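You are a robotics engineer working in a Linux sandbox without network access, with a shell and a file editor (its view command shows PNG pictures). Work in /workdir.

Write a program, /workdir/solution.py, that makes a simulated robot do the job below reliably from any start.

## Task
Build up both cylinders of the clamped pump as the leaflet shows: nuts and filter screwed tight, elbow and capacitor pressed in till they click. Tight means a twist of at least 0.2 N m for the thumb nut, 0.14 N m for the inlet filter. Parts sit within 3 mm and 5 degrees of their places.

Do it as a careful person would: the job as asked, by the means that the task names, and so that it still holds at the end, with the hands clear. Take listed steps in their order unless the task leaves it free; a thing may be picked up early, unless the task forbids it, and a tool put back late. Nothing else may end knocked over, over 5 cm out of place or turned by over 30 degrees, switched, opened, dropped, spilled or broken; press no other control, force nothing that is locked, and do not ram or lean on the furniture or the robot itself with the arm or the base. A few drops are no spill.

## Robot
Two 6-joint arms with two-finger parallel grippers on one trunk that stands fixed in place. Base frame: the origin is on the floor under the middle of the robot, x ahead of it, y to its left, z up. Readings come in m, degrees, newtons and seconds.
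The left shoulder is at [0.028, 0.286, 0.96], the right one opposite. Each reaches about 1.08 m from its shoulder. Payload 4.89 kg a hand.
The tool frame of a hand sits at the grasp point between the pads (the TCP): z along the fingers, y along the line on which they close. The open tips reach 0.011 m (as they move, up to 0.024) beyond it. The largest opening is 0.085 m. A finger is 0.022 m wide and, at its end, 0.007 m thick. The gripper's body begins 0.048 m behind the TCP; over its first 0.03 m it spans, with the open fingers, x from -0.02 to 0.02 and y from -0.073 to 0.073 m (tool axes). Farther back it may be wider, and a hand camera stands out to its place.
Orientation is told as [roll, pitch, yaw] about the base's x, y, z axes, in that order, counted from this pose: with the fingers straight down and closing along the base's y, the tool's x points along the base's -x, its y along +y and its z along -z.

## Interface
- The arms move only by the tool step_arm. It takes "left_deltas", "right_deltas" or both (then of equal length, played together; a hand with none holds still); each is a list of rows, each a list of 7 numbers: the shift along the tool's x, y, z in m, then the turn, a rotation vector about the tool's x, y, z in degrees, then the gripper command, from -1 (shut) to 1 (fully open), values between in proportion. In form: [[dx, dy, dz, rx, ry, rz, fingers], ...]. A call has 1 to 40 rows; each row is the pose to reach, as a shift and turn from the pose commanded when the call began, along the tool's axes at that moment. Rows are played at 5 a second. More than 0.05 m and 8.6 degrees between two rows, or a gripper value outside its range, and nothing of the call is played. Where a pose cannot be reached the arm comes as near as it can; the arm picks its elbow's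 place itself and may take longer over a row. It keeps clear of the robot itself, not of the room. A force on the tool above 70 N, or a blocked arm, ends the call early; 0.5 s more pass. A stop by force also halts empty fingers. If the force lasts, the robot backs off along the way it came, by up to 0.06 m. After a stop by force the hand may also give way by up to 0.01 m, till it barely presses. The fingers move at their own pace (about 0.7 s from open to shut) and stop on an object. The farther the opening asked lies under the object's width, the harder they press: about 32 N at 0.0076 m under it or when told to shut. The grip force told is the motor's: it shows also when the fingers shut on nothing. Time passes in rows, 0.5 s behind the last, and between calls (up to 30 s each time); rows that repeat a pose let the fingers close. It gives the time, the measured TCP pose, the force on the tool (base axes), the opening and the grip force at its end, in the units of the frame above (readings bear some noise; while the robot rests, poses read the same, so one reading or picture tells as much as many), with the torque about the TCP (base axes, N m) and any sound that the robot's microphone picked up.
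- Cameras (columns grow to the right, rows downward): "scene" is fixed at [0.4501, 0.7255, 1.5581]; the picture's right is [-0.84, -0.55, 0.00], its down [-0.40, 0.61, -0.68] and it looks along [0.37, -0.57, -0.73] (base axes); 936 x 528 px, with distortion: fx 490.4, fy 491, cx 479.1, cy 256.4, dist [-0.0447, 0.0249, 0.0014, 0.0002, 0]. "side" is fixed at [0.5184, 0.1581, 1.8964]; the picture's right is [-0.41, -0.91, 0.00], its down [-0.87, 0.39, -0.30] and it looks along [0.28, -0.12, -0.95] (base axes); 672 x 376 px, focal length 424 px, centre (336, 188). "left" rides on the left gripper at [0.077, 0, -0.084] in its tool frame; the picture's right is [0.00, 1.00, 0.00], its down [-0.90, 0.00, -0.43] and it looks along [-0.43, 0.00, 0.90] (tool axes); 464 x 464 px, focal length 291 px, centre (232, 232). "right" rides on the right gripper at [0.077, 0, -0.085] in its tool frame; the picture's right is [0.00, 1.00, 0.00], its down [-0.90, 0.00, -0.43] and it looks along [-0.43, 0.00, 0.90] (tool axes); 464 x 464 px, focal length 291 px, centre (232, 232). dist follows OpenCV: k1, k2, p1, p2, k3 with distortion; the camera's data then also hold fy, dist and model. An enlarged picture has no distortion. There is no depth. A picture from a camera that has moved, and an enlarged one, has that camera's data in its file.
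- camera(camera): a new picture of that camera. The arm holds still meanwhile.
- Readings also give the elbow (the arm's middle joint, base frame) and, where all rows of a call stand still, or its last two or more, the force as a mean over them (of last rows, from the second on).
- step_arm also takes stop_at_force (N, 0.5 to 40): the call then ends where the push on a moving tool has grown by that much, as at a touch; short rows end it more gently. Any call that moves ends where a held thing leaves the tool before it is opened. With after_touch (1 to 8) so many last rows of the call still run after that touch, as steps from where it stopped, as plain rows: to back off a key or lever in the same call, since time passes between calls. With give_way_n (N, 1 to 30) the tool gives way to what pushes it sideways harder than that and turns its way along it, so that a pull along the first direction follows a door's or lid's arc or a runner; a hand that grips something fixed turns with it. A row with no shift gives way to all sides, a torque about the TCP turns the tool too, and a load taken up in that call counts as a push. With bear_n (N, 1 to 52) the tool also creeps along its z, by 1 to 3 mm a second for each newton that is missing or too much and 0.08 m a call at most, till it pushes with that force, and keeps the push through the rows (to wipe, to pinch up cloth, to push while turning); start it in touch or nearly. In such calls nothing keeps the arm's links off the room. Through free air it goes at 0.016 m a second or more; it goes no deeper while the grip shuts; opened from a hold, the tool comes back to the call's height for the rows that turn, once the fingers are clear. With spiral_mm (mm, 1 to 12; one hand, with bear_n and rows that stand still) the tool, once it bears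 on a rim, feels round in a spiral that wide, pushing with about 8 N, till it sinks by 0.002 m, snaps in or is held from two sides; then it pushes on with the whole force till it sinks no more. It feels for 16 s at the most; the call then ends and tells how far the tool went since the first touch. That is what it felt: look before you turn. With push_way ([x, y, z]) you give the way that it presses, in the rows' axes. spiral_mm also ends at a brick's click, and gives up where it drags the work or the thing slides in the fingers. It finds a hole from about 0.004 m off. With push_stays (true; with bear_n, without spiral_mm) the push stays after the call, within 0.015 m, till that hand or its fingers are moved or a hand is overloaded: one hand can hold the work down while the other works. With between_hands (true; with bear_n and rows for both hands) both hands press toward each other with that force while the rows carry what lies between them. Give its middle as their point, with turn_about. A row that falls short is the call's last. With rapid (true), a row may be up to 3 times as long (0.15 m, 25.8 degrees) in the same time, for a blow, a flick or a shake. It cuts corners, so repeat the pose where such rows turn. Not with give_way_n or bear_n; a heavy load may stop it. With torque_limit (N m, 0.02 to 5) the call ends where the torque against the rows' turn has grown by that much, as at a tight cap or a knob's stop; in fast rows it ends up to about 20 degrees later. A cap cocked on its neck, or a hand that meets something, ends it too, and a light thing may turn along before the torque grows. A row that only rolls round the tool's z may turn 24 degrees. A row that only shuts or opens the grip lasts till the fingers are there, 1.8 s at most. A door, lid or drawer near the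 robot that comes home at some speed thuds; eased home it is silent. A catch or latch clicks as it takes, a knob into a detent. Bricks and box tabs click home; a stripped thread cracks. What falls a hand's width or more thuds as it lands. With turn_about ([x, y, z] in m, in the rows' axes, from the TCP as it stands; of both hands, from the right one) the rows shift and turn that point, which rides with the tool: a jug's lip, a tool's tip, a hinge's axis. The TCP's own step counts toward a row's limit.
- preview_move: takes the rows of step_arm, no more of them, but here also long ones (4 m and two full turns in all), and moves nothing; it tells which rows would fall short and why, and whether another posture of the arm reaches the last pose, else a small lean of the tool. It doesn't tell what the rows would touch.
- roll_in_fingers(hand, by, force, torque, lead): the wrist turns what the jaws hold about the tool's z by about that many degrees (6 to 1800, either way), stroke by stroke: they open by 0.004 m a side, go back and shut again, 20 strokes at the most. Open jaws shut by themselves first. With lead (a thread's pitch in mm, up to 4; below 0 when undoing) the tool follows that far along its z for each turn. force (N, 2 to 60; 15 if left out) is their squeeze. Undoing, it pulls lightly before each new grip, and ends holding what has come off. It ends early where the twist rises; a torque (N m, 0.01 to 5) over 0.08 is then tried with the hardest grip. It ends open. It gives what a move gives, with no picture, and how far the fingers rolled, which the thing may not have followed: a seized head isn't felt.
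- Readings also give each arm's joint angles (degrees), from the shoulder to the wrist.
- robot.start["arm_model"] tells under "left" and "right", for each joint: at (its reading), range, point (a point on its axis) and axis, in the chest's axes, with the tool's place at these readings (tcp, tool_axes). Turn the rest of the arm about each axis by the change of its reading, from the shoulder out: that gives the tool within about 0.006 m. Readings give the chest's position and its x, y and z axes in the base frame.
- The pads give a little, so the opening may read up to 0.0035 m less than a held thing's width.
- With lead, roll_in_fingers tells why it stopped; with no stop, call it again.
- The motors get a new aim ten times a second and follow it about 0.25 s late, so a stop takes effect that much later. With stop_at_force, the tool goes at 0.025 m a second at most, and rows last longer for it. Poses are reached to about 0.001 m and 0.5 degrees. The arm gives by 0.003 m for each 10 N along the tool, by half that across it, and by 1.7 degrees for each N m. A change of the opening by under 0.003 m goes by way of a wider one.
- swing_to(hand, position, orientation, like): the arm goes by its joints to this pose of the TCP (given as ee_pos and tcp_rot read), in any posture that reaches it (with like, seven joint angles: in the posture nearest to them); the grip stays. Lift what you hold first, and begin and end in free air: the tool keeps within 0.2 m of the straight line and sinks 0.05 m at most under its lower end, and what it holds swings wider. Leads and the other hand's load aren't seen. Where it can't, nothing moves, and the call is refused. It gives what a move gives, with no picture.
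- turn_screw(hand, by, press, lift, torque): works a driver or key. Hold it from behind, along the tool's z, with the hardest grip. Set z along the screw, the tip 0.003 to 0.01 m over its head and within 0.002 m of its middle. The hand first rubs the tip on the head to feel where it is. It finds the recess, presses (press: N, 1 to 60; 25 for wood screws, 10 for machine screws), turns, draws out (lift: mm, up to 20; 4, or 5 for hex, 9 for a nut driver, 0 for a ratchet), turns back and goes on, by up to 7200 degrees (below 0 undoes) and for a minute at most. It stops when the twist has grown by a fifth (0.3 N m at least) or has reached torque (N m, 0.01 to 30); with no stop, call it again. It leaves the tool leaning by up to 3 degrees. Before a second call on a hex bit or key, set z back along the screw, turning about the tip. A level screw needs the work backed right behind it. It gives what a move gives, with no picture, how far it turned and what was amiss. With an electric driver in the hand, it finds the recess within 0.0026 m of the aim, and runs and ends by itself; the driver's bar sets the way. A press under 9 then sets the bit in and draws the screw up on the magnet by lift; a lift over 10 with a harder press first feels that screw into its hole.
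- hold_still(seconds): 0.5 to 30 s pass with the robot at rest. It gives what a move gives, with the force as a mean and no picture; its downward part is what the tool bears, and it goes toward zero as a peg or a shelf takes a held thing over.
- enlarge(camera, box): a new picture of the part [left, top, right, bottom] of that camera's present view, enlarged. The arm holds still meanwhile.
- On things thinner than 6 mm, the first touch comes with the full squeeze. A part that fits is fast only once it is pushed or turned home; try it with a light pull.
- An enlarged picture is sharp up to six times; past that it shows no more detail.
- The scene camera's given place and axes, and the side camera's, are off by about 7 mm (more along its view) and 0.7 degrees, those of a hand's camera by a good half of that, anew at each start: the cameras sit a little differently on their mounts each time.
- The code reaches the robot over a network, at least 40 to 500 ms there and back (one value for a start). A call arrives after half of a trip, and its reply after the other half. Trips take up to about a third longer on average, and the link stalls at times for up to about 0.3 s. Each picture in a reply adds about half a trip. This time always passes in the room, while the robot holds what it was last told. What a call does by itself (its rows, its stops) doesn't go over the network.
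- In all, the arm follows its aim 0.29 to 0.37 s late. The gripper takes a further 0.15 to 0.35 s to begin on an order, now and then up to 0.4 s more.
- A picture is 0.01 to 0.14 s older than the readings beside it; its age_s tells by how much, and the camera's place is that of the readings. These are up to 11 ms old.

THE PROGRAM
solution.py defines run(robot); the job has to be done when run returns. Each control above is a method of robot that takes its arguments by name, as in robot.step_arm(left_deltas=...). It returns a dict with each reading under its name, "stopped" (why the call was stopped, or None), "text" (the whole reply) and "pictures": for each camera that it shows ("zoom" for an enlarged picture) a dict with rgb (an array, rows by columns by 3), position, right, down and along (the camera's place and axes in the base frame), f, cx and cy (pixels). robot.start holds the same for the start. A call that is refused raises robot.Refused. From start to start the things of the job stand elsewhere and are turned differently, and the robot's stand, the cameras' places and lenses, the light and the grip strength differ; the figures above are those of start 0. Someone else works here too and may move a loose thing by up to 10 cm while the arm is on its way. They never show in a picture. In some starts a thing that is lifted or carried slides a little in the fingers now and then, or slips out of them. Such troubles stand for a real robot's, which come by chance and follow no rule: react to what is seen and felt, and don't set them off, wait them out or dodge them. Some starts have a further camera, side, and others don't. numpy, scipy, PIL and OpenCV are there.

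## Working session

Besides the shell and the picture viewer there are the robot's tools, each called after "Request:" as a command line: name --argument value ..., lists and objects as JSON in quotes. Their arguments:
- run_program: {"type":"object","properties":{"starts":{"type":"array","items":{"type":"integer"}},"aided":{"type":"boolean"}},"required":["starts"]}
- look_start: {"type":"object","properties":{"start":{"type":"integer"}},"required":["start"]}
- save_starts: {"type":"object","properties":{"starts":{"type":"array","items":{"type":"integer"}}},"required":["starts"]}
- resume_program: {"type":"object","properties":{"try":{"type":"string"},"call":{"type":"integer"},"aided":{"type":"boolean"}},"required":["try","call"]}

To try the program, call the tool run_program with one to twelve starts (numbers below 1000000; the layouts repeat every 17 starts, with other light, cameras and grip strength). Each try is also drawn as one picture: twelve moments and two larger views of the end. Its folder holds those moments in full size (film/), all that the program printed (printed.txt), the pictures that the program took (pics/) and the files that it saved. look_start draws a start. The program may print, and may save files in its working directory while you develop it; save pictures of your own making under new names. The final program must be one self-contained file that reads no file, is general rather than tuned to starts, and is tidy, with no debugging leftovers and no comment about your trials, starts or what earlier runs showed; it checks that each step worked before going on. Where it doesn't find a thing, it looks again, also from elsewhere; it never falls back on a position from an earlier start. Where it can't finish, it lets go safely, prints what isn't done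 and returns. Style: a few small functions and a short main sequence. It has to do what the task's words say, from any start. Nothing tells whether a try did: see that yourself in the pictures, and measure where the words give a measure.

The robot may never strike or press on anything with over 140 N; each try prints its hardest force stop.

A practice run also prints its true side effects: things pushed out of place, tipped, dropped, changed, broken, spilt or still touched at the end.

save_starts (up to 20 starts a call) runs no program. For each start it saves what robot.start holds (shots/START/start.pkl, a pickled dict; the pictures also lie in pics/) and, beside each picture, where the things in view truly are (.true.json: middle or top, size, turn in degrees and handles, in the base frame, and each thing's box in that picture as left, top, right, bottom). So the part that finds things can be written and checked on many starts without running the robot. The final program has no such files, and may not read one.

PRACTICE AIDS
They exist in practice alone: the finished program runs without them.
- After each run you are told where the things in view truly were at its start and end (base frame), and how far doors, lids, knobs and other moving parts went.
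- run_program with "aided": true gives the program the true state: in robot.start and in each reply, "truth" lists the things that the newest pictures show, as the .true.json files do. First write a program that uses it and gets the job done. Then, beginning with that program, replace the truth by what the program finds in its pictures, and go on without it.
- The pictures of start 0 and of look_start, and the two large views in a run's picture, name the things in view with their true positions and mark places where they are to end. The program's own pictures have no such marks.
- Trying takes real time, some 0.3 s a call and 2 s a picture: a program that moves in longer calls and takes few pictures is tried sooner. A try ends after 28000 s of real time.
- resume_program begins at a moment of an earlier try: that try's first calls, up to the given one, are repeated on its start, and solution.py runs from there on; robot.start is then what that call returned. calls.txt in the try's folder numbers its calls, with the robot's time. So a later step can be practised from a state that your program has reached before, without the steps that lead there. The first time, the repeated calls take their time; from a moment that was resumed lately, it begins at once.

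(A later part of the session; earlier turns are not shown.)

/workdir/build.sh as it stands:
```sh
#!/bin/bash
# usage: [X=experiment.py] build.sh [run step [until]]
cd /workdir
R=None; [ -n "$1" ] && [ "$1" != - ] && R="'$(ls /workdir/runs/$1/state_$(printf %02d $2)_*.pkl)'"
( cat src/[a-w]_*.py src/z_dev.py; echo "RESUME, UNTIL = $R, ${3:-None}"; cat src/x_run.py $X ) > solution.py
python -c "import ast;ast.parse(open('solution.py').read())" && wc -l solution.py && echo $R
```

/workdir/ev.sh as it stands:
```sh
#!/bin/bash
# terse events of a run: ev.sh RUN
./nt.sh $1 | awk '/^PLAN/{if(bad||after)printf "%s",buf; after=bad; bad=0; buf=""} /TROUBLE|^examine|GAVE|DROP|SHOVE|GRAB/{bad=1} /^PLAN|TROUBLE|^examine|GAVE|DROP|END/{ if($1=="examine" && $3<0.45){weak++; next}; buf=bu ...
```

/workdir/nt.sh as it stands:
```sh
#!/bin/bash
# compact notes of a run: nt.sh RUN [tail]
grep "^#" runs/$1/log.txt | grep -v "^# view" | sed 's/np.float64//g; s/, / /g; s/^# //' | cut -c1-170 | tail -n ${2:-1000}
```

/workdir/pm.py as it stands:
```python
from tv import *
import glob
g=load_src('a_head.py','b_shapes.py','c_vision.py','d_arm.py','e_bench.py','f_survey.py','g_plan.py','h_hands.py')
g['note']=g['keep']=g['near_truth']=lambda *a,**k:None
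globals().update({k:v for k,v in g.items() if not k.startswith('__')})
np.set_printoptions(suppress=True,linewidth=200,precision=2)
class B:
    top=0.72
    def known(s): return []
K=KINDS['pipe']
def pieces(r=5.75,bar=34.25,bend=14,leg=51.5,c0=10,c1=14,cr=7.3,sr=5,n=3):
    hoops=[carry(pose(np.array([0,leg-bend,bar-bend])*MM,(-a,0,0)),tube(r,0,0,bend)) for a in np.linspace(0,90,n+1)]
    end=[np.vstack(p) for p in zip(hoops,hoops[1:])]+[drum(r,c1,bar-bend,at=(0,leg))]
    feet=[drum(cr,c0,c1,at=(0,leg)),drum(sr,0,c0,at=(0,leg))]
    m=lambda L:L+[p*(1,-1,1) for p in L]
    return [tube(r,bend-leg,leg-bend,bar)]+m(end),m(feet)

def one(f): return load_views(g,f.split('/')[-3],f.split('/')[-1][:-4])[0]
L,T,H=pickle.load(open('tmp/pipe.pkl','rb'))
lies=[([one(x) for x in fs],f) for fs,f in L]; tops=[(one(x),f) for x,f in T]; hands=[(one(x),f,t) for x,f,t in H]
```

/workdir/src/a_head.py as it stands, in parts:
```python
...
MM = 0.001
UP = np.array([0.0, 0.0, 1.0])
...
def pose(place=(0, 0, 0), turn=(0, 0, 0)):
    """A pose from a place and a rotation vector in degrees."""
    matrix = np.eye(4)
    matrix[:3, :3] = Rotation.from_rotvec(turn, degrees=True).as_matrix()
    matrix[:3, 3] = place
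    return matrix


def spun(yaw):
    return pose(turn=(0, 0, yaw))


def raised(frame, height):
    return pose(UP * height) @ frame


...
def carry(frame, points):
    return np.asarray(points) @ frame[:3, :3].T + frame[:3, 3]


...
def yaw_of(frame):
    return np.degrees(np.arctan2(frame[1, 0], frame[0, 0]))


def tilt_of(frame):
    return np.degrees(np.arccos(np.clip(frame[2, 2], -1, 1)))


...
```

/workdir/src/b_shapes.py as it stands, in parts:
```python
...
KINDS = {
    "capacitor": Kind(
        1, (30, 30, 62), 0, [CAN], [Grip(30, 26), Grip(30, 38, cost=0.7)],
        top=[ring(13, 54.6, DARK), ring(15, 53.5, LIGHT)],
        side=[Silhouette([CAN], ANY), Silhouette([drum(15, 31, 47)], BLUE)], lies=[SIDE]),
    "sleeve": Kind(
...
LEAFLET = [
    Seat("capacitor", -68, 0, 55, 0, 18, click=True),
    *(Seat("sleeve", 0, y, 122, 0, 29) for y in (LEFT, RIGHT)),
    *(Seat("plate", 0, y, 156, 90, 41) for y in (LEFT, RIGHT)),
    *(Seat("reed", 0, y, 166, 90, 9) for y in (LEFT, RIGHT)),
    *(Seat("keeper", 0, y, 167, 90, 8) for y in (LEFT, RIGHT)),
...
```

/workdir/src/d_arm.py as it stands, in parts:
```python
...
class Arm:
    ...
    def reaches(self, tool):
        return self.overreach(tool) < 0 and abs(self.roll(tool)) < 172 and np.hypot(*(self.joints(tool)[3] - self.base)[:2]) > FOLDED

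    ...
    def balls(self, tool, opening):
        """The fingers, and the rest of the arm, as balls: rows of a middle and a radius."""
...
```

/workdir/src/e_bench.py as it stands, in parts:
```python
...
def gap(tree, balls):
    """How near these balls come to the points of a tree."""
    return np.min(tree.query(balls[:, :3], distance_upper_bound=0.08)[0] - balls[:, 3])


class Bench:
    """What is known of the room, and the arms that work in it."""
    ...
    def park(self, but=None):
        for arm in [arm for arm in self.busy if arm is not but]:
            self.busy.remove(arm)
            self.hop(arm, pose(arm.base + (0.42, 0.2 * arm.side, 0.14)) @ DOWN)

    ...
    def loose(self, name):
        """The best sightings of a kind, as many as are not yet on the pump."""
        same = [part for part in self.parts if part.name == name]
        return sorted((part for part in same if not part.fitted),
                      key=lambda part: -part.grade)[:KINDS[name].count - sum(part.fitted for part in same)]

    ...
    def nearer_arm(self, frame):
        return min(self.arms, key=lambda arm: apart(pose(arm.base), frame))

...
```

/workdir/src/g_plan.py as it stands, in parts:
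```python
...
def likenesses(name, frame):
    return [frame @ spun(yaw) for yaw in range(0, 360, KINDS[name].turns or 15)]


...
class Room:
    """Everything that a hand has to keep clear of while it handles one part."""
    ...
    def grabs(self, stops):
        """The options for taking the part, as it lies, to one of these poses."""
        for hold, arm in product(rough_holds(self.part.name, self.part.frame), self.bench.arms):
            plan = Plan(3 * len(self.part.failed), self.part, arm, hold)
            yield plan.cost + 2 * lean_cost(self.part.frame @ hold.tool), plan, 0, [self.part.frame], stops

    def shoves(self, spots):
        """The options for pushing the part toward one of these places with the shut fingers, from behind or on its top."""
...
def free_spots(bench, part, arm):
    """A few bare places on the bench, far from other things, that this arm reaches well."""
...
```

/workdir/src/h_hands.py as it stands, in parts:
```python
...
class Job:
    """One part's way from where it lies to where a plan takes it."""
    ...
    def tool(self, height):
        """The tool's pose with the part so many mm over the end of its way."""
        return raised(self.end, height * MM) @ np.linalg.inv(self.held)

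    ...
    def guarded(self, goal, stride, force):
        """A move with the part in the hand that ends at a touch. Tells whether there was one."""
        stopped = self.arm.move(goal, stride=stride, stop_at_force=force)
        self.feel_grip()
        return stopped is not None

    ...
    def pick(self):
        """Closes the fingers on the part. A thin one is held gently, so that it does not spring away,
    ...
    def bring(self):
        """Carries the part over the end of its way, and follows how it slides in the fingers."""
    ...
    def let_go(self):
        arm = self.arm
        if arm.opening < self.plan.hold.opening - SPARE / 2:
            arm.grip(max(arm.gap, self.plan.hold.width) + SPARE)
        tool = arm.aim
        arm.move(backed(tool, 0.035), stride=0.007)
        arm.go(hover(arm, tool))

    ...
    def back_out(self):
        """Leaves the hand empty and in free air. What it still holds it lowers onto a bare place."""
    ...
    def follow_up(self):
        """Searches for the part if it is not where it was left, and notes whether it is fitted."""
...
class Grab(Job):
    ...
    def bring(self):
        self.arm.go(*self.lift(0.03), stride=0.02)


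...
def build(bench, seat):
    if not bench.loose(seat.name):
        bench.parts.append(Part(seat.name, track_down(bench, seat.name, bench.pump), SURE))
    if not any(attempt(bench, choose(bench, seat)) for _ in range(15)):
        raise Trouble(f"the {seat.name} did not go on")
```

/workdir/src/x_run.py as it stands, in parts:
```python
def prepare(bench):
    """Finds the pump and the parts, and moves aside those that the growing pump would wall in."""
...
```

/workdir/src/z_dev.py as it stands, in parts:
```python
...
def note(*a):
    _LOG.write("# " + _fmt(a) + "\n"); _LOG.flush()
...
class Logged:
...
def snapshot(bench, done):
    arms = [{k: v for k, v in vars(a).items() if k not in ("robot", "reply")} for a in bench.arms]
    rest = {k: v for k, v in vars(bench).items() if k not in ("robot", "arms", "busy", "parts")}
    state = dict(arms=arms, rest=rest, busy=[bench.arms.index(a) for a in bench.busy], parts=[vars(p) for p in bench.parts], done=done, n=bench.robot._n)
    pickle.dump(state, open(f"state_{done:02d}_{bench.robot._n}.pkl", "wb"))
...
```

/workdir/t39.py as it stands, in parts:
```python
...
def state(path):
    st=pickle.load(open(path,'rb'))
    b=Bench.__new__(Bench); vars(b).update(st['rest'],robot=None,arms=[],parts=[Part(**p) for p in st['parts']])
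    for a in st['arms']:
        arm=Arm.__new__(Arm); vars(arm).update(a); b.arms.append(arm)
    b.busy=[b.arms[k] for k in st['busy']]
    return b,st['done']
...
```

```bash
cd /workdir && cat > t53.py <<'EOF'
from t39 import *
b,_=state('runs/031_start54/state_58_384.pkl')
p=b.loose('keeper')[0]; print(p.frame, b.pump[:3,3], yaw_of(b.pump))
room=Room(b,p); spots=list(free_spots(b,p,b.nearer_arm(p.frame)))
n=0;R=[]
for c,pl,sk,st,en in chain(room.shoves(spots),room.grabs([p.frame])):
    t=st[0]@pl.hold.tool
    if pl.arm.reaches(raised(t,0.02)):
        f,bd=pl.arm.balls(t,pl.hold.opening); f[:,2]+=room.underfoot
        R.append((180-tilt_of(t),gap(room.things,f),gap(room.things,bd),pl.hold.width))
    n+=1
R=np.array(R); print(n,len(R)); print(R[np.argsort(-np.minimum(R[:,1],R[:,2]))[:8]]*[1,1e3,1e3,1e3])
loc=carry(np.linalg.inv(b.pump),b.scenery); near=loc[(abs(loc[:,1]-0.033)<0.01)&(loc[:,0]>0.15)]; print((near[np.argsort(near[:,0])[:5]]*1e3).round())
EOF
OMP_NUM_THREADS=1 python t53.py; grep "^# view" runs/031_start54/log.txt | grep "examine keeper" | tail -2
```

```text
[[ 0.15 -0.16  0.98  1.03]
 [ 0.39  0.92  0.08 -0.02]
 [-0.91  0.37  0.2   0.73]
 [ 0.    0.    0.    1.  ]] [ 0.79 -0.05  0.72] -0.022837004905287693
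9904 337
[[44.   36.85 30.6   0.  ]
 [44.   36.85 30.6   0.  ]
 [44.   36.85 26.63  0.  ]
 [44.   36.85 26.63  0.  ]
 [44.   25.56 33.    0.  ]
 [44.   25.56 33.    0.  ]
 [44.   35.34 24.22  0.  ]
 [44.   35.34 24.22  0.  ]]
[[262.  29.  12.]
 [262.  32.  12.]
 [262.  35.  12.]
 [262.  38.  12.]
 [262.  41.  12.]]
# view 98 examine keeper
# view 99 examine keeper
```

```bash
cd /workdir && cat > exp/corners.py <<'EOF'


def drop_at(bench, seat, x, y, z, yaw, fall=True):
    part = bench.loose(seat.name)[0]
    for more in (0, 15, 30, 50, 80):
        plan = Room(bench, part).plan(likenesses(seat.name, bench.pump @ pose(np.array([x, y, z + more]) * MM) @ spun(yaw)), straight=not KINDS[seat.name].thin)
        if plan.part and plan.cost < 12:
            break
    else:
        return
    note("DROP", seat.name, x, y, z + more)
    job = Job(bench, replace(plan, seat=seat, stop=True))
    try:
        job.pick()
        job.bring()
        part.failed = ()
        job.guarded(job.tool(0), 0.003, 3)
        part.frame = job.end
        job.let_go()
    except Trouble as trouble:
        note("TROUBLE", trouble)
        job.back_out()
    job.follow_up()


def run(robot):
    rng = np.random.default_rng(int(abs(sum(robot.start["left_joint angles"]) + robot.start["pictures"]["scene"]["position"][0]) * 1e4))
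    robot = Logged(robot)
    bench = Bench(robot)
    prepare(bench)
    r = lambda a: rng.uniform(-a, a)
    corners = {5: (10 + r(6), 48 + r(2), 178, 90 + r(10)), 6: (15 + r(25), -136 + r(3), 20, 90 + r(10)),
               7: (-5 + r(6), 49 + r(2), 178, 90 + r(20)), 9: (10 + r(20), 147 + r(5), 25, 90 + r(20))}
    for done, seat in list(enumerate(LEAFLET))[1:10]:
        if done == 8 or robot._n > 900:
            continue
        snapshot(bench, done)
        try:
            if done in corners:
                drop_at(bench, seat, *corners[done])
            build(bench, seat)
        except (Trouble, robot.Refused) as trouble:
            note("GAVE UP", trouble)
            snapshot(bench, 50 + done)
            if done < 5 or "not found" in str(trouble):
                break
    with suppress(Trouble, robot.Refused):
        bench.park()
    note("END", done, bench.arms[0].reply["clock"], bench.arms[1].reply["clock"])
EOF
X=exp/corners.py ./build.sh -
```

```text
1896 solution.py
None
```

Request:
run_program --starts '[69,70,73,74]' --aided true

```text
start 69: the program ran to its end; ended at 3191 s after 1091 calls; force stops 1, the hardest at 86 N; side effects: none; picture: runs/032_start69/film.png
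truly, at the start (base frame, m): short sleeve middle [0.947, 0.301, 0.737], turned 165.0 degrees; ported valve plate middle [0.647, 0.641, 0.73], turned 139.0 degrees; valve reed middle [0.852, 0.602, 0.742], turned -89.0 degrees; reed keeper middle [0.853, 0.554, 0.744], turned -89.0 degrees; head gasket middle [0.85, 0.674, 0.742], turned -89.0 degrees; inlet head middle [0.596, 0.476, 0.733], turned -65.0 degrees; short sleeve middle [0.919, 0.199, 0.737], turned -174.0 degrees; ported valve plate middle [0.678, 0.089, 0.73], turned -69.0 degrees; valve reed middle [0.838, 0.009, 0.742], turned -91.0 degrees; reed keeper middle [0.839, 0.057, 0.744], turned -91.0 degrees; head gasket middle [0.837, -0.062, 0.742], turned -91.0 degrees; outlet head middle [0.63, -0.136, 0.733], turned 180.0 degrees; cross pipe middle [0.647, 0.202, 0.74], turned -39.0 degrees; thumb nut middle [0.738, 0.691, 0.726], turned 11.0 degrees; thumb nut middle [0.549, 0.375, 0.726], turned -154.0 degrees; thumb nut middle [0.688, 0.513, 0.726], turned 132.0 degrees
truly, at the end (base frame, m): short sleeve middle [0.74, 0.366, 0.859], turned 164.0 degrees; ported valve plate middle [0.739, 0.365, 0.886], turned 90.0 degrees; valve reed middle [0.705, 0.482, 0.721], turned 35.0 degrees; reed keeper middle [0.853, 0.554, 0.744], turned -89.0 degrees; head gasket middle [0.85, 0.674, 0.742], turned -89.0 degrees; inlet head middle [0.596, 0.476, 0.733], turned -65.0 degrees; short sleeve middle [0.741, 0.234, 0.859], turned -173.0 degrees; ported valve plate middle [0.739, 0.234, 0.886], turned -90.0 degrees; valve reed middle [0.739, 0.234, 0.887], turned -90.0 degrees; reed keeper middle [0.839, 0.057, 0.744], turned -91.0 degrees; head gasket middle [0.837, -0.062, 0.742], turned -91.0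 degrees; outlet head middle [0.63, -0.136, 0.733], turned 180.0 degrees; cross pipe middle [0.647, 0.202, 0.74], turned -39.0 degrees; thumb nut middle [0.738, 0.691, 0.726], turned 11.0 degrees; thumb nut middle [0.549, 0.375, 0.726], turned -154.0 degrees; thumb nut middle [0.688, 0.513, 0.726], turned 132.0 degrees
trying again: the fingers have no hold on the reed
trying again: the hand met something on its way to the reed
trying again: the hand met something on its way to the reed
trying again: the hand met something on its way to the reed
trying again: the right arm was stopped (stopped in row 3 (right hand): the force on the tool passed its limit at 86 N (the readings are from after the stop); the commanded pose is now the measured one)
trying again: the hand met something on its way to the reed
trying again: the hand met something on its way to the reed
trying again: the hand met something on its way to the reed
trying again: the hand met something on its way to the reed
trying again: the reed did not come up with the hand

start 70: the program ran to its end; ended at 661 s after 355 calls; force stops 0; side effects: none; picture: runs/032_start70/film.png
truly, at the start (base frame, m): short sleeve middle [0.755, -0.006, 0.737], turned -122.0 degrees; ported valve plate middle [0.637, -0.034, 0.73], turned -85.0 degrees; valve reed middle [0.881, 0.051, 0.742], turned -86.0 degrees; reed keeper middle [0.884, 0.003, 0.744], turned -86.0 degrees; head gasket middle [0.876, 0.122, 0.742], turned -86.0 degrees; inlet head middle [0.663, 0.141, 0.733], turned -98.0 degrees; short sleeve middle [0.671, -0.448, 0.737], turned 40.0 degrees; ported valve plate middle [0.659, -0.579, 0.73], turned 29.0 degrees; valve reed middle [0.866, -0.548, 0.742], turned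 -86.0 degrees; reed keeper middle [0.862, -0.5, 0.744], turned -86.0 degrees; head gasket middle [0.871, -0.62, 0.742], turned -86.0 degrees; outlet head middle [0.725, -0.693, 0.733], turned -123.0 degrees; cross pipe middle [0.92, -0.172, 0.74], turned 65.0 degrees; thumb nut middle [0.655, -0.118, 0.726], turned 106.0 degrees; thumb nut middle [0.645, -0.327, 0.726], turned -95.0 degrees; thumb nut middle [0.962, -0.293, 0.726], turned 4.0 degrees
truly, at the end (base frame, m): short sleeve middle [0.79, -0.184, 0.859], turned -136.0 degrees; ported valve plate middle [0.791, -0.185, 0.886], turned -89.0 degrees; valve reed middle [0.79, -0.184, 0.887], turned 92.0 degrees; reed keeper middle [0.884, 0.003, 0.744], turned -86.0 degrees; head gasket middle [0.78, -0.106, 0.727], turned -91.0 degrees; inlet head middle [0.663, 0.141, 0.733], turned -98.0 degrees; short sleeve middle [0.79, -0.315, 0.859], turned 55.0 degrees; ported valve plate middle [0.789, -0.316, 0.886], turned 89.0 degrees; valve reed middle [0.789, -0.316, 0.887], turned -90.0 degrees; reed keeper middle [0.791, -0.184, 0.891], turned -89.0 degrees; head gasket middle [0.79, -0.184, 0.887], turned -90.0 degrees; outlet head middle [0.725, -0.693, 0.733], turned -123.0 degrees; cross pipe middle [0.92, -0.172, 0.74], turned 65.0 degrees; thumb nut middle [0.655, -0.118, 0.726], turned 106.0 degrees; thumb nut middle [0.645, -0.327, 0.726], turned -95.0 degrees; thumb nut middle [0.962, -0.293, 0.726], turned 4.0 degrees
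trying again: the fingers have no hold on the reed
trying again: the reed did not come up with the hand

start 73: the program ran to its end; ended at 1115 s after 533 calls; force stops 0; side effects: none; picture: runs/032_start73/film.png
truly, at the start (base frame, m): short sleeve middle [0.738, 0.336, 0.737], turned -67.0 degrees; ported valve plate middle [0.64, -0.022, 0.73], turned 174.0 degrees; valve reed middle [0.86, 0.2, 0.742], turned -97.0 degrees; reed keeper middle [0.854, 0.153, 0.744], turned -97.0 degrees; head gasket middle [0.868, 0.272, 0.742], turned -97.0 degrees; inlet head middle [0.711, 0.096, 0.733], turned -29.0 degrees; short sleeve middle [0.689, -0.273, 0.737], turned 31.0 degrees; ported valve plate middle [0.732, -0.564, 0.73], turned -80.0 degrees; valve reed middle [0.875, -0.388, 0.742], turned -90.0 degrees; reed keeper middle [0.875, -0.34, 0.744], turned -90.0 degrees; head gasket middle [0.875, -0.46, 0.742], turned -90.0 degrees; outlet head middle [0.695, -0.382, 0.733], turned -7.0 degrees; cross pipe middle [0.783, -0.423, 0.74], turned 82.0 degrees; thumb nut middle [0.893, 0.021, 0.726], turned -169.0 degrees; thumb nut middle [0.666, -0.143, 0.726], turned -178.0 degrees; thumb nut middle [0.983, -0.065, 0.726], turned 126.0 degrees
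truly, at the end (base frame, m): short sleeve middle [0.79, -0.166, 0.859], turned -82.0 degrees; ported valve plate middle [0.791, -0.034, 0.886], turned -90.0 degrees; valve reed middle [0.79, -0.166, 0.887], turned -90.0 degrees; reed keeper middle [0.79, -0.034, 0.891], turned -89.0 degrees; head gasket middle [0.789, 0.054, 0.732], turned 109.0 degrees; inlet head middle [0.711, 0.096, 0.733], turned -29.0 degrees; short sleeve middle [0.79, -0.035, 0.859], turned 33.0 degrees; ported valve plate middle [0.79, -0.166, 0.886], turned -90.0 degrees; valve reed middle [0.791, -0.034, 0.887], turned 90.0 degrees; reed keeper middle [0.875, -0.34, 0.744], turned -90.0 degrees; head gasket middle [0.789, -0.035, 0.887], turned -90.0 degrees; outlet head middle [0.695, -0.382, 0.733], turned -7.0 degrees; cross pipe middle [0.783, -0.423, 0.74], turned 82.0 degrees; thumb nut middle [0.893, 0.021, 0.726], turned -169.0 degrees; thumb nut middle [0.666, -0.143, 0.726], turned -178.0 degrees; thumb nut middle [0.811, -0.689, 0.726], turned 21.0 degrees
trying again: the sleeve is no longer under the hand
trying again: the fingers have no hold on the reed
trying again: the hand met something on its way to the reed
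trying again: the hand met something on its way to the reed
trying again: the hand met something on its way to the reed
trying again: the hand met something on its way to the reed
trying again: the hand met something on its way to the reed
trying again: the hand met something on its way to the reed
trying again: the fingers have no hold on the reed
trying again: the fingers have no hold on the keeper

start 74: the program ran to its end; ended at 2723 s after 1219 calls; force stops 0; side effects: none; picture: runs/032_start74/film.png
truly, at the start (base frame, m): short sleeve middle [0.475, 0.512, 0.737], turned -60.0 degrees; ported valve plate middle [0.302, 0.59, 0.73], turned -127.0 degrees; valve reed middle [0.536, 0.703, 0.742], turned -53.0 degrees; reed keeper middle [0.566, 0.665, 0.744], turned -53.0 degrees; head gasket middle [0.493, 0.76, 0.742], turned -53.0 degrees; inlet head middle [0.278, 0.733, 0.733], turned -111.0 degrees; short sleeve middle [0.974, 0.494, 0.737], turned -141.0 degrees; ported valve plate middle [0.585, 0.276, 0.73], turned 60.0 degrees; valve reed middle [0.905, 0.252, 0.742], turned -35.0 degrees; reed keeper middle [0.865, 0.28, 0.744], turned -35.0 degrees; head gasket middle [0.964, 0.211, 0.742], turned -35.0 degrees; outlet head middle [0.818, 0.159, 0.733], turned -134.0 degrees; cross pipe middle [0.838, 0.536, 0.74], turned -65.0 degrees; thumb nut middle [0.668, 0.581, 0.726], turned -63.0 degrees; thumb nut middle [0.35, 0.677, 0.726], turned 13.0 degrees; thumb nut middle [0.774, 0.511, 0.726], turned 173.0 degrees
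truly, at the end (base frame, m): short sleeve middle [0.619, 0.499, 0.859], turned -59.0 degrees; ported valve plate middle [0.711, 0.407, 0.886], turned -45.0 degrees; valve reed middle [0.592, 0.571, 0.721], turned 128.0 degrees; reed keeper middle [0.313, 0.879, 0.723], turned -94.0 degrees; head gasket middle [0.493, 0.76, 0.742], turned -53.0 degrees; inlet head middle [0.278, 0.733, 0.733], turned -111.0 degrees; short sleeve middle [0.711, 0.407, 0.859], turned -127.0 degrees; ported valve plate middle [0.618, 0.499, 0.886], turned 135.0 degrees; valve reed middle [0.711, 0.406, 0.887], turned -45.0 degrees; reed keeper middle [0.617, 0.5, 0.889], turned -45.0 degrees; head gasket middle [0.964, 0.211, 0.742], turned -35.0 degrees; outlet head middle [0.818, 0.159, 0.733], turned -134.0 degrees; cross pipe middle [0.838, 0.536, 0.74], turned -65.0 degrees; thumb nut middle [0.668, 0.581, 0.726], turned -63.0 degrees; thumb nut middle [0.35, 0.677, 0.726], turned 13.0 degrees; thumb nut middle [0.774, 0.511, 0.726], turned 173.0 degrees
trying again: the fingers have no hold on the reed
trying again: the hand met something on its way to the reed
trying again: the hand met something on its way to the reed
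trying again: the hand met something on its way to the reed
trying again: the fingers have no hold on the keeper
trying again: the hand met something on its way to the keeper
trying again: the fingers have no hold on the keeper
```

```bash
cd /workdir && for s in 69 70 73 74; do echo == $s; ./ev.sh 032_start$s | cut -c1-150 | head -60; done
```

```text
== 69
PLAN plate left 0.3 seat lean 0 0 [0.679 0.088 0.72] tilt 0 0 265.9
DROP reed 12.357 49.456 178
PLAN reed left 0.4 seat lean 8 8 [0.753 0.349 0.898] tilt 0 0 347.1
TROUBLE the fingers have no hold on the reed
examine reed 1.045 [0.752 0.349 0.885] tilt 0.0 low 0.165 TRUE [0 0 1] t0
PLAN reed left 6.9 seat lean 15 15 [0.752 0.35 0.886] tilt 0 0 367.9
TROUBLE the hand met something on its way to the reed
PLAN reed left 10.1 seat lean 15 15 [0.752 0.35 0.886] tilt 0 0 383.3
TROUBLE the hand met something on its way to the reed
PLAN reed left 17.1 GRAB lean 0 0 [0.752 0.35 0.886] tilt 0 0 393.9
TROUBLE the hand met something on its way to the reed
PLAN reed left 20.3 SHOVE lean 22 22 [0.753 0.35 0.886] tilt 0 0 408.3
examine reed 0.539 [0.768 0.424 0.740] tilt 90.000 low -0.0 TRUE [-16 -67 147] t0
examine reed 1.016 [0.752 0.357 0.886] tilt 0.0 low 0.166 TRUE [0 0 0] t0
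PLAN reed left 20.7 SHOVE lean 22 22 [0.753 0.358 0.886] tilt 0 0 469.1
examine reed 0.539 [0.772 0.424 0.740] tilt 90.000 low -0.0 TRUE [-20 -67 147] t0
examine reed 0.578 [0.650 0.279 0.720] tilt 0.0 low -0.0 TRUE [103 78 166] t0
(1 weak) examine reed 1.047 [0.752 0.357 0.886] tilt 0.0 low 0.166 TRUE [0 0 0] t0
PLAN reed left 21.5 SHOVE lean 22 22 [0.753 0.358 0.887] tilt 0 0 583.5
(1 weak) examine reed 1.016 [0.752 0.357 0.884] tilt 0.0 low 0.163 TRUE [-1 1 2] t0
PLAN reed left 23.0 SHOVE lean 22 22 [0.753 0.357 0.884] tilt 0 0 639.4
(1 weak) examine reed 1.023 [0.751 0.357 0.886] tilt 0.0 low 0.165 TRUE [0 0 1] t0
PLAN reed left 22.3 SHOVE lean 22 22 [0.752 0.358 0.886] tilt 0 0 699.4
examine reed 0.539 [0.737 0.424 0.740] tilt 90.0 low 0.0 TRUE [15 -67 147] t0
(1 weak) examine reed 0.530 [0.641 0.316 0.738] tilt 84.203 low 0.010 TRUE [110 41 149] t0
examine reed 0.503 [0.649 0.292 0.729] tilt 0.0 low 0.009 TRUE [103 66 157] t0
(1 weak) examine reed 0.535 [1.034 0.490 0.762] tilt 88.115 low 0.022 TRUE [-283 -132 125] t0
(3 weak) examine reed 0.524 [0.648 0.312 0.728] tilt 30.000 low -0.0 TRUE [103 45 158] t0
examine reed 0.615 [0.650 0.280 0.720] tilt 0.0 low 0.0 TRUE [101 78 166] t0
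PLAN reed right 44.2 SHOVE lean 22 22 [0.651 0.28 0.72] tilt 0 0 73.8
TROUBLE the right arm was stopped (stopped in row 3 (right hand): the force on the tool passed its limit at 86 N (the reading
examine reed 0.513 [0.647 0.284 0.730] tilt 30.0 low 0.006 TRUE [104 73 156] t0
(1 weak) examine reed 0.532 [0.648 0.315 0.723] tilt 30.000 low 0.0 TRUE [104 42 163] t0
(1 weak) examine reed 0.539 [0.648 0.285 0.731] tilt 30.0 low 0.007 TRUE [104 73 155] t0
examine reed 0.516 [0.648 0.284 0.728] tilt 30.0 low -0.0 TRUE [103 74 158] t0
(1 weak) examine reed 0.465 [1.039 0.453 0.730] tilt 30.000 low 0.007 TRUE [-288 -95 156] t0
(3 weak) examine reed 0.589 [0.786 0.250 0.737] tilt 59.999 low -0.0 TRUE [-34 108 149] t0
examine reed 0.475 [1.037 0.426 0.725] tilt 0.0 low 0.004 TRUE [-286 -68 162] t0
(2 weak) examine reed 1.06 [0.751 0.358 0.885] tilt 0.0 low 0.164 TRUE [0 0 1] t0
PLAN reed left 5.9 seat lean 7 8 [0.752 0.358 0.885] tilt 0 0 1631.6
TROUBLE the hand met something on its way to the reed
PLAN reed left 5.9 seat lean 8 8 [0.752 0.359 0.885] tilt 0 0 1646.1
TROUBLE the hand met something on its way to the reed
PLAN reed left 7.4 seat lean 7 8 [0.752 0.358 0.885] tilt 0 0 1656.8
TROUBLE the hand met something on its way to the reed
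PLAN reed left 18.2 GRAB lean 15 15 [0.751 0.357 0.885] tilt 0 0 1673.1
TROUBLE the hand met something on its way to the reed
PLAN reed left 21.1 GRAB lean 30 30 [0.751 0.357 0.885] tilt 0 0 1686.3
TROUBLE the reed did not come up with the hand
(1 weak) examine reed 1.039 [0.750 0.356 0.886] tilt 0.0 low 0.165 TRUE [0 0 0] t0
GAVE UP the reed did not go on
PLAN reed left 21.4 SHOVE lean 22 22 [0.75 0.356 0.886] tilt 0 0 1751.9
(2 weak) examine reed 0.538 [0.648 0.285 0.720] tilt 0.0 low -0.0 TRUE [103 74 166] t0
examine reed 1.026 [0.750 0.359 0.885] tilt 0.0 low 0.165 TRUE [0 0 1] t0
PLAN reed left 22.1 SHOVE lean 22 22 [0.751 0.359 0.886] tilt 0 0 1891.6
(2 weak) examine reed 0.559 [0.648 0.285 0.728] tilt 30.000 low 0.0 TRUE [101 74 158] t0
examine reed 0.515 [0.649 0.292 0.730] tilt 0.0 low 0.010 TRUE [101 66 156] t0
examine reed 1.020 [0.750 0.359 0.886] tilt 0.0 low 0.165 TRUE [-1 0 0] t0
PLAN reed left 22.1 SHOVE lean 22 22 [0.751 0.359 0.886] tilt 0 0 2049.8
(1 weak) examine reed 0.543 [0.648 0.281 0.723] tilt 30.0 low -0.0 TRUE [101 78 163] t0
== 70
PLAN plate right 0.4 seat lean 0 0 [0.66 -0.578 0.72] tilt 0 0 245.8
DROP reed 13.590 49.331 178
PLAN reed right 0.8 seat lean 8 8 [0.804 -0.201 0.898] tilt 0 0 329.5
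TROUBLE the fingers have no hold on the reed
examine reed 1.06 [0.804 -0.197 0.885] tilt 0.0 low 0.165 TRUE [0 0 0] t0
PLAN reed right 4.7 seat lean 15 15 [0.805 -0.197 0.885] tilt 0 0 355.0
TROUBLE the reed did not come up with the hand
(1 weak) examine reed 1.06 [0.804 -0.195 0.885] tilt 0.0 low 0.165 TRUE [0 0 1] t0
PLAN reed right 4.8 seat lean 15 15 [0.804 -0.195 0.886] tilt 0 0 424.3
PLAN keeper right 0.4 seat lean 0 0 [0.862 -0.5 0.741] tilt 0 0 516.7
DROP gasket -7.367 151.992 75
(1 weak) examine gasket 0.849 [0.780 -0.105 0.725] tilt 12.059 low -0.000 TRUE [0 0 0] t12
PLAN gasket right 0.6 seat lean 0 0 [0.871 -0.62 0.741] tilt 0 0 613.2
END 9 92.8 660.9
== 73
PLAN sleeve right 0.6 seat lean 0 0 [0.689 -0.273 0.72] tilt 0 0 179.2
TROUBLE the sleeve is no longer under the hand
examine sleeve 0.661 [0.750 -0.291 0.719] tilt 0.0 low 0.0 TRUE [0 0 0] t0
examine sleeve 0.927 [0.750 -0.291 0.719] tilt 0.000 low 0.0 TRUE [0 0 0] t0
PLAN sleeve right 0.7 seat lean 0 0 [0.751 -0.291 0.72] tilt 0 0 220.4
PLAN plate right 0.8 seat lean 0 0 [0.733 -0.564 0.72] tilt 0 0 277.2
DROP reed 5.664 47.469 178
PLAN reed right 0.6 seat lean 8 8 [0.796 -0.053 0.898] tilt 0 0 469.1
TROUBLE the fingers have no hold on the reed
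examine reed 0.977 [0.796 -0.051 0.885] tilt 0.0 low 0.165 TRUE [0 0 1] t0
PLAN reed right 6.5 seat lean 7 8 [0.796 -0.051 0.886] tilt 0 0 499.9
TROUBLE the hand met something on its way to the reed
PLAN reed right 7.5 seat lean 8 8 [0.796 -0.052 0.886] tilt 0 0 516.1
TROUBLE the hand met something on its way to the reed
PLAN reed right 19.0 GRAB lean 0 0 [0.796 -0.051 0.886] tilt 0 0 533.7
TROUBLE the hand met something on its way to the reed
PLAN reed right 20.4 SHOVE lean 0 0 [0.796 -0.051 0.886] tilt 0 0 551.6
(1 weak) examine reed 1.06 [0.708 -0.029 0.730] tilt 0.0 low 0.010 TRUE [0 0 0] t180
PLAN reed right 13.8 seat lean 15 15 [0.708 -0.029 0.73] tilt 0 0 613.3
TROUBLE the hand met something on its way to the reed
PLAN reed right 17.2 seat lean 15 15 [0.708 -0.029 0.73] tilt 0 0 629.0
TROUBLE the hand met something on its way to the reed
PLAN reed right 19.4 seat lean 30 30 [0.708 -0.029 0.73] tilt 0 0 642.1
TROUBLE the hand met something on its way to the reed
PLAN reed left 22.3 SHOVE lean 22 22 [0.708 -0.029 0.73] tilt 0 0 378.6
examine reed 0.732 [0.687 -0.041 0.729] tilt 28.789 low 0.001 TRUE [0 0 -1] t151
examine reed 0.923 [0.687 -0.041 0.728] tilt 29.434 low 0.000 TRUE [-1 0 0] t151
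PLAN reed right 2.1 seat lean 24 8 [0.688 -0.041 0.729] tilt 29 0 663.4
TROUBLE the fingers have no hold on the reed
examine reed 0.860 [0.684 -0.041 0.728] tilt 23.852 low 0.001 TRUE [0 0 -1] t154
PLAN reed right 1.2 seat lean 18 8 [0.685 -0.041 0.729] tilt 24 0 765.4
PLAN reed left 1.4 seat lean 15 15 [0.858 0.2 0.741] tilt 0 0 727.4
DROP keeper -9.398 47.949 178
PLAN keeper left 0.4 seat lean 8 8 [0.781 -0.053 0.898] tilt 0 0 903.9
TROUBLE the fingers have no hold on the keeper
examine keeper 0.944 [0.781 -0.053 0.886] tilt 0.0 low 0.166 TRUE [0 0 -1] t0
PLAN keeper left 5.4 seat lean 0 0 [0.781 -0.053 0.887] tilt 0 0 936.3
DROP gasket -5.713 151.187 75
(1 weak) examine gasket 0.859 [0.789 0.054 0.731] tilt 2.790 low 0.010 TRUE [0 0 -1] t2
PLAN gasket right 0.8 seat lean 0 0 [0.875 -0.46 0.741] tilt 0 0 829.6
END 9 1064.2 1114.4
== 74
PLAN plate left 1.4 seat lean 15 15 [0.303 0.59 0.72] tilt 0 0 256.3
DROP reed 11.297 47.376 178
PLAN reed left 0.6 seat lean 8 8 [0.639 0.494 0.898] tilt 0 0 352.9
TROUBLE the fingers have no hold on the reed
examine reed 1.06 [0.639 0.493 0.885] tilt 0.0 low 0.165 TRUE [-1 0 1] t0
PLAN reed left 5.7 seat lean 8 8 [0.64 0.493 0.885] tilt 0 0 374.4
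TROUBLE the hand met something on its way to the reed
PLAN reed left 6.4 seat lean 8 8 [0.64 0.494 0.885] tilt 0 0 389.7
TROUBLE the hand met something on its way to the reed
PLAN reed left 19.0 GRAB lean 15 15 [0.639 0.493 0.885] tilt 0 0 404.9
TROUBLE the hand met something on its way to the reed
PLAN reed left 21.0 SHOVE lean 0 0 [0.639 0.494 0.885] tilt 0 0 422.8
(1 weak) examine reed 0.941 [0.633 0.496 0.885] tilt 3.456 low 0.165 TRUE [0 0 1] t0
PLAN reed left 20.3 SHOVE lean 22 22 [0.633 0.497 0.886] tilt 3 3 473.9
(1 weak) examine reed 1.035 [0.628 0.496 0.887] tilt 0.0 low 0.167 TRUE [0 0 -1] t0
PLAN reed left 20.3 SHOVE lean 22 22 [0.629 0.497 0.887] tilt 0 0 526.0
(1 weak) examine reed 1.036 [0.629 0.497 0.885] tilt 0.0 low 0.166 TRUE [0 -1 1] t0
PLAN reed left 21.4 SHOVE lean 22 22 [0.629 0.498 0.886] tilt 0 0 578.0
(1 weak) examine reed 1.017 [0.629 0.497 0.885] tilt 0.0 low 0.165 TRUE [0 0 1] t0
PLAN reed left 21.5 SHOVE lean 22 22 [0.629 0.498 0.886] tilt 0 0 630.2
examine reed 0.485 [0.593 0.530 0.868] tilt 0.0 low 0.148 TRUE [36 -33 18] t0
examine reed 1.06 [0.629 0.498 0.886] tilt 0.0 low 0.166 TRUE [0 0 0] t0
PLAN reed left 21.3 SHOVE lean 22 22 [0.63 0.498 0.887] tilt 0 0 688.5
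(1 weak) examine reed 1.042 [0.629 0.498 0.886] tilt 0.0 low 0.166 TRUE [0 0 0] t0
PLAN reed left 21.4 SHOVE lean 22 22 [0.63 0.498 0.887] tilt 0 0 746.5
(1 weak) examine reed 1.018 [0.629 0.496 0.887] tilt 0.0 low 0.167 TRUE [0 1 -1] t0
PLAN reed left 20.7 SHOVE lean 22 22 [0.629 0.497 0.888] tilt 0 0 807.8
(1 weak) examine reed 1.028 [0.629 0.497 0.885] tilt 0.0 low 0.165 TRUE [0 -1 1] t0
PLAN reed left 21.8 SHOVE lean 22 22 [0.629 0.498 0.886] tilt 0 0 866.0
(1 weak) examine reed 1.019 [0.629 0.497 0.885] tilt 0.0 low 0.165 TRUE [-1 0 1] t0
PLAN reed left 22.3 SHOVE lean 22 22 [0.63 0.498 0.886] tilt 0 0 925.4
(1 weak) examine reed 1.031 [0.629 0.497 0.886] tilt 0.0 low 0.166 TRUE [0 1 0] t0
PLAN reed left 22.0 SHOVE lean 22 22 [0.629 0.497 0.887] tilt 0 0 993.6
(1 weak) examine reed 0.923 [0.63 0.498 0.886] tilt 1.075 low 0.165 TRUE [0 0 1] t0
GAVE UP the reed did not go on
PLAN reed left 22.5 SHOVE lean 22 22 [0.63 0.498 0.886] tilt 1 1 1056.5
(1 weak) examine reed 1.06 [0.63 0.498 0.887] tilt 0.0 low 0.167 TRUE [0 1 -1] t0
PLAN reed left 22.2 SHOVE lean 22 22 [0.63 0.498 0.887] tilt 0 0 1116.1
(1 weak) examine reed 1.06 [0.629 0.498 0.886] tilt 0.0 low 0.166 TRUE [0 0 0] t0
PLAN reed left 23.0 SHOVE lean 22 22 [0.63 0.499 0.886] tilt 0 0 1178.5
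(1 weak) examine reed 1.06 [0.631 0.500 0.887] tilt 0.0 low 0.167 TRUE [0 0 -1] t0
PLAN reed left 22.4 SHOVE lean 22 22 [0.631 0.501 0.887] tilt 0 0 1239.9
(1 weak) examine reed 0.956 [0.631 0.502 0.886] tilt 0.492 low 0.165 TRUE [0 0 1] t0
PLAN reed left 23.0 SHOVE lean 22 22 [0.631 0.502 0.886] tilt 0 0 1300.0
(1 weak) examine reed 1.021 [0.631 0.502 0.886] tilt 0.0 low 0.166 TRUE [0 0 0] t0
PLAN reed left 22.6 SHOVE lean 22 22 [0.631 0.503 0.887] tilt 0 0 1357.2
(1 weak) examine reed 0.986 [0.631 0.502 0.887] tilt 0.0 low 0.167 TRUE [-1 0 -1] t0
PLAN reed left 22.8 SHOVE lean 22 22 [0.632 0.503 0.887] tilt 0 0 1419.8
(1 weak) examine reed 0.956 [0.631 0.502 0.885] tilt 3.915 low 0.165 TRUE [0 0 1] t0
PLAN reed left 23.7 SHOVE lean 22 22 [0.631 0.503 0.886] tilt 4 4 1483.5
(1 weak) examine reed 1.051 [0.631 0.502 0.886] tilt 0.0 low 0.166 TRUE [0 0 0] t0
PLAN reed left 23.9 SHOVE lean 22 22 [0.631 0.503 0.886] tilt 0 0 1544.8
(1 weak) examine reed 1.06 [0.631 0.502 0.885] tilt 0.0 low 0.165 TRUE [-1 0 1] t0
PLAN reed left 24.3 SHOVE lean 22 22 [0.632 0.503 0.885] tilt 0 0 1607.1
(1 weak) examine reed 0.956 [0.631 0.502 0.886] tilt 1.912 low 0.165 TRUE [0 0 0] t0
PLAN reed left 23.8 SHOVE lean 22 22 [0.631 0.503 0.886] tilt 2 2 1671.2
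(1 weak) examine reed 0.961 [0.630 0.505 0.885] tilt 0.834 low 0.165 TRUE [-1 1 1] t0
PLAN reed left 23.6 SHOVE lean 22 22 [0.631 0.505 0.886] tilt 1 1 1730.8
(1 weak) examine reed 0.961 [0.630 0.505 0.886] tilt 2.915 low 0.165 TRUE [-1 0 0] t0
PLAN reed left 25.0 SHOVE lean 22 22 [0.631 0.506 0.886] tilt 3 3 1795.1
```

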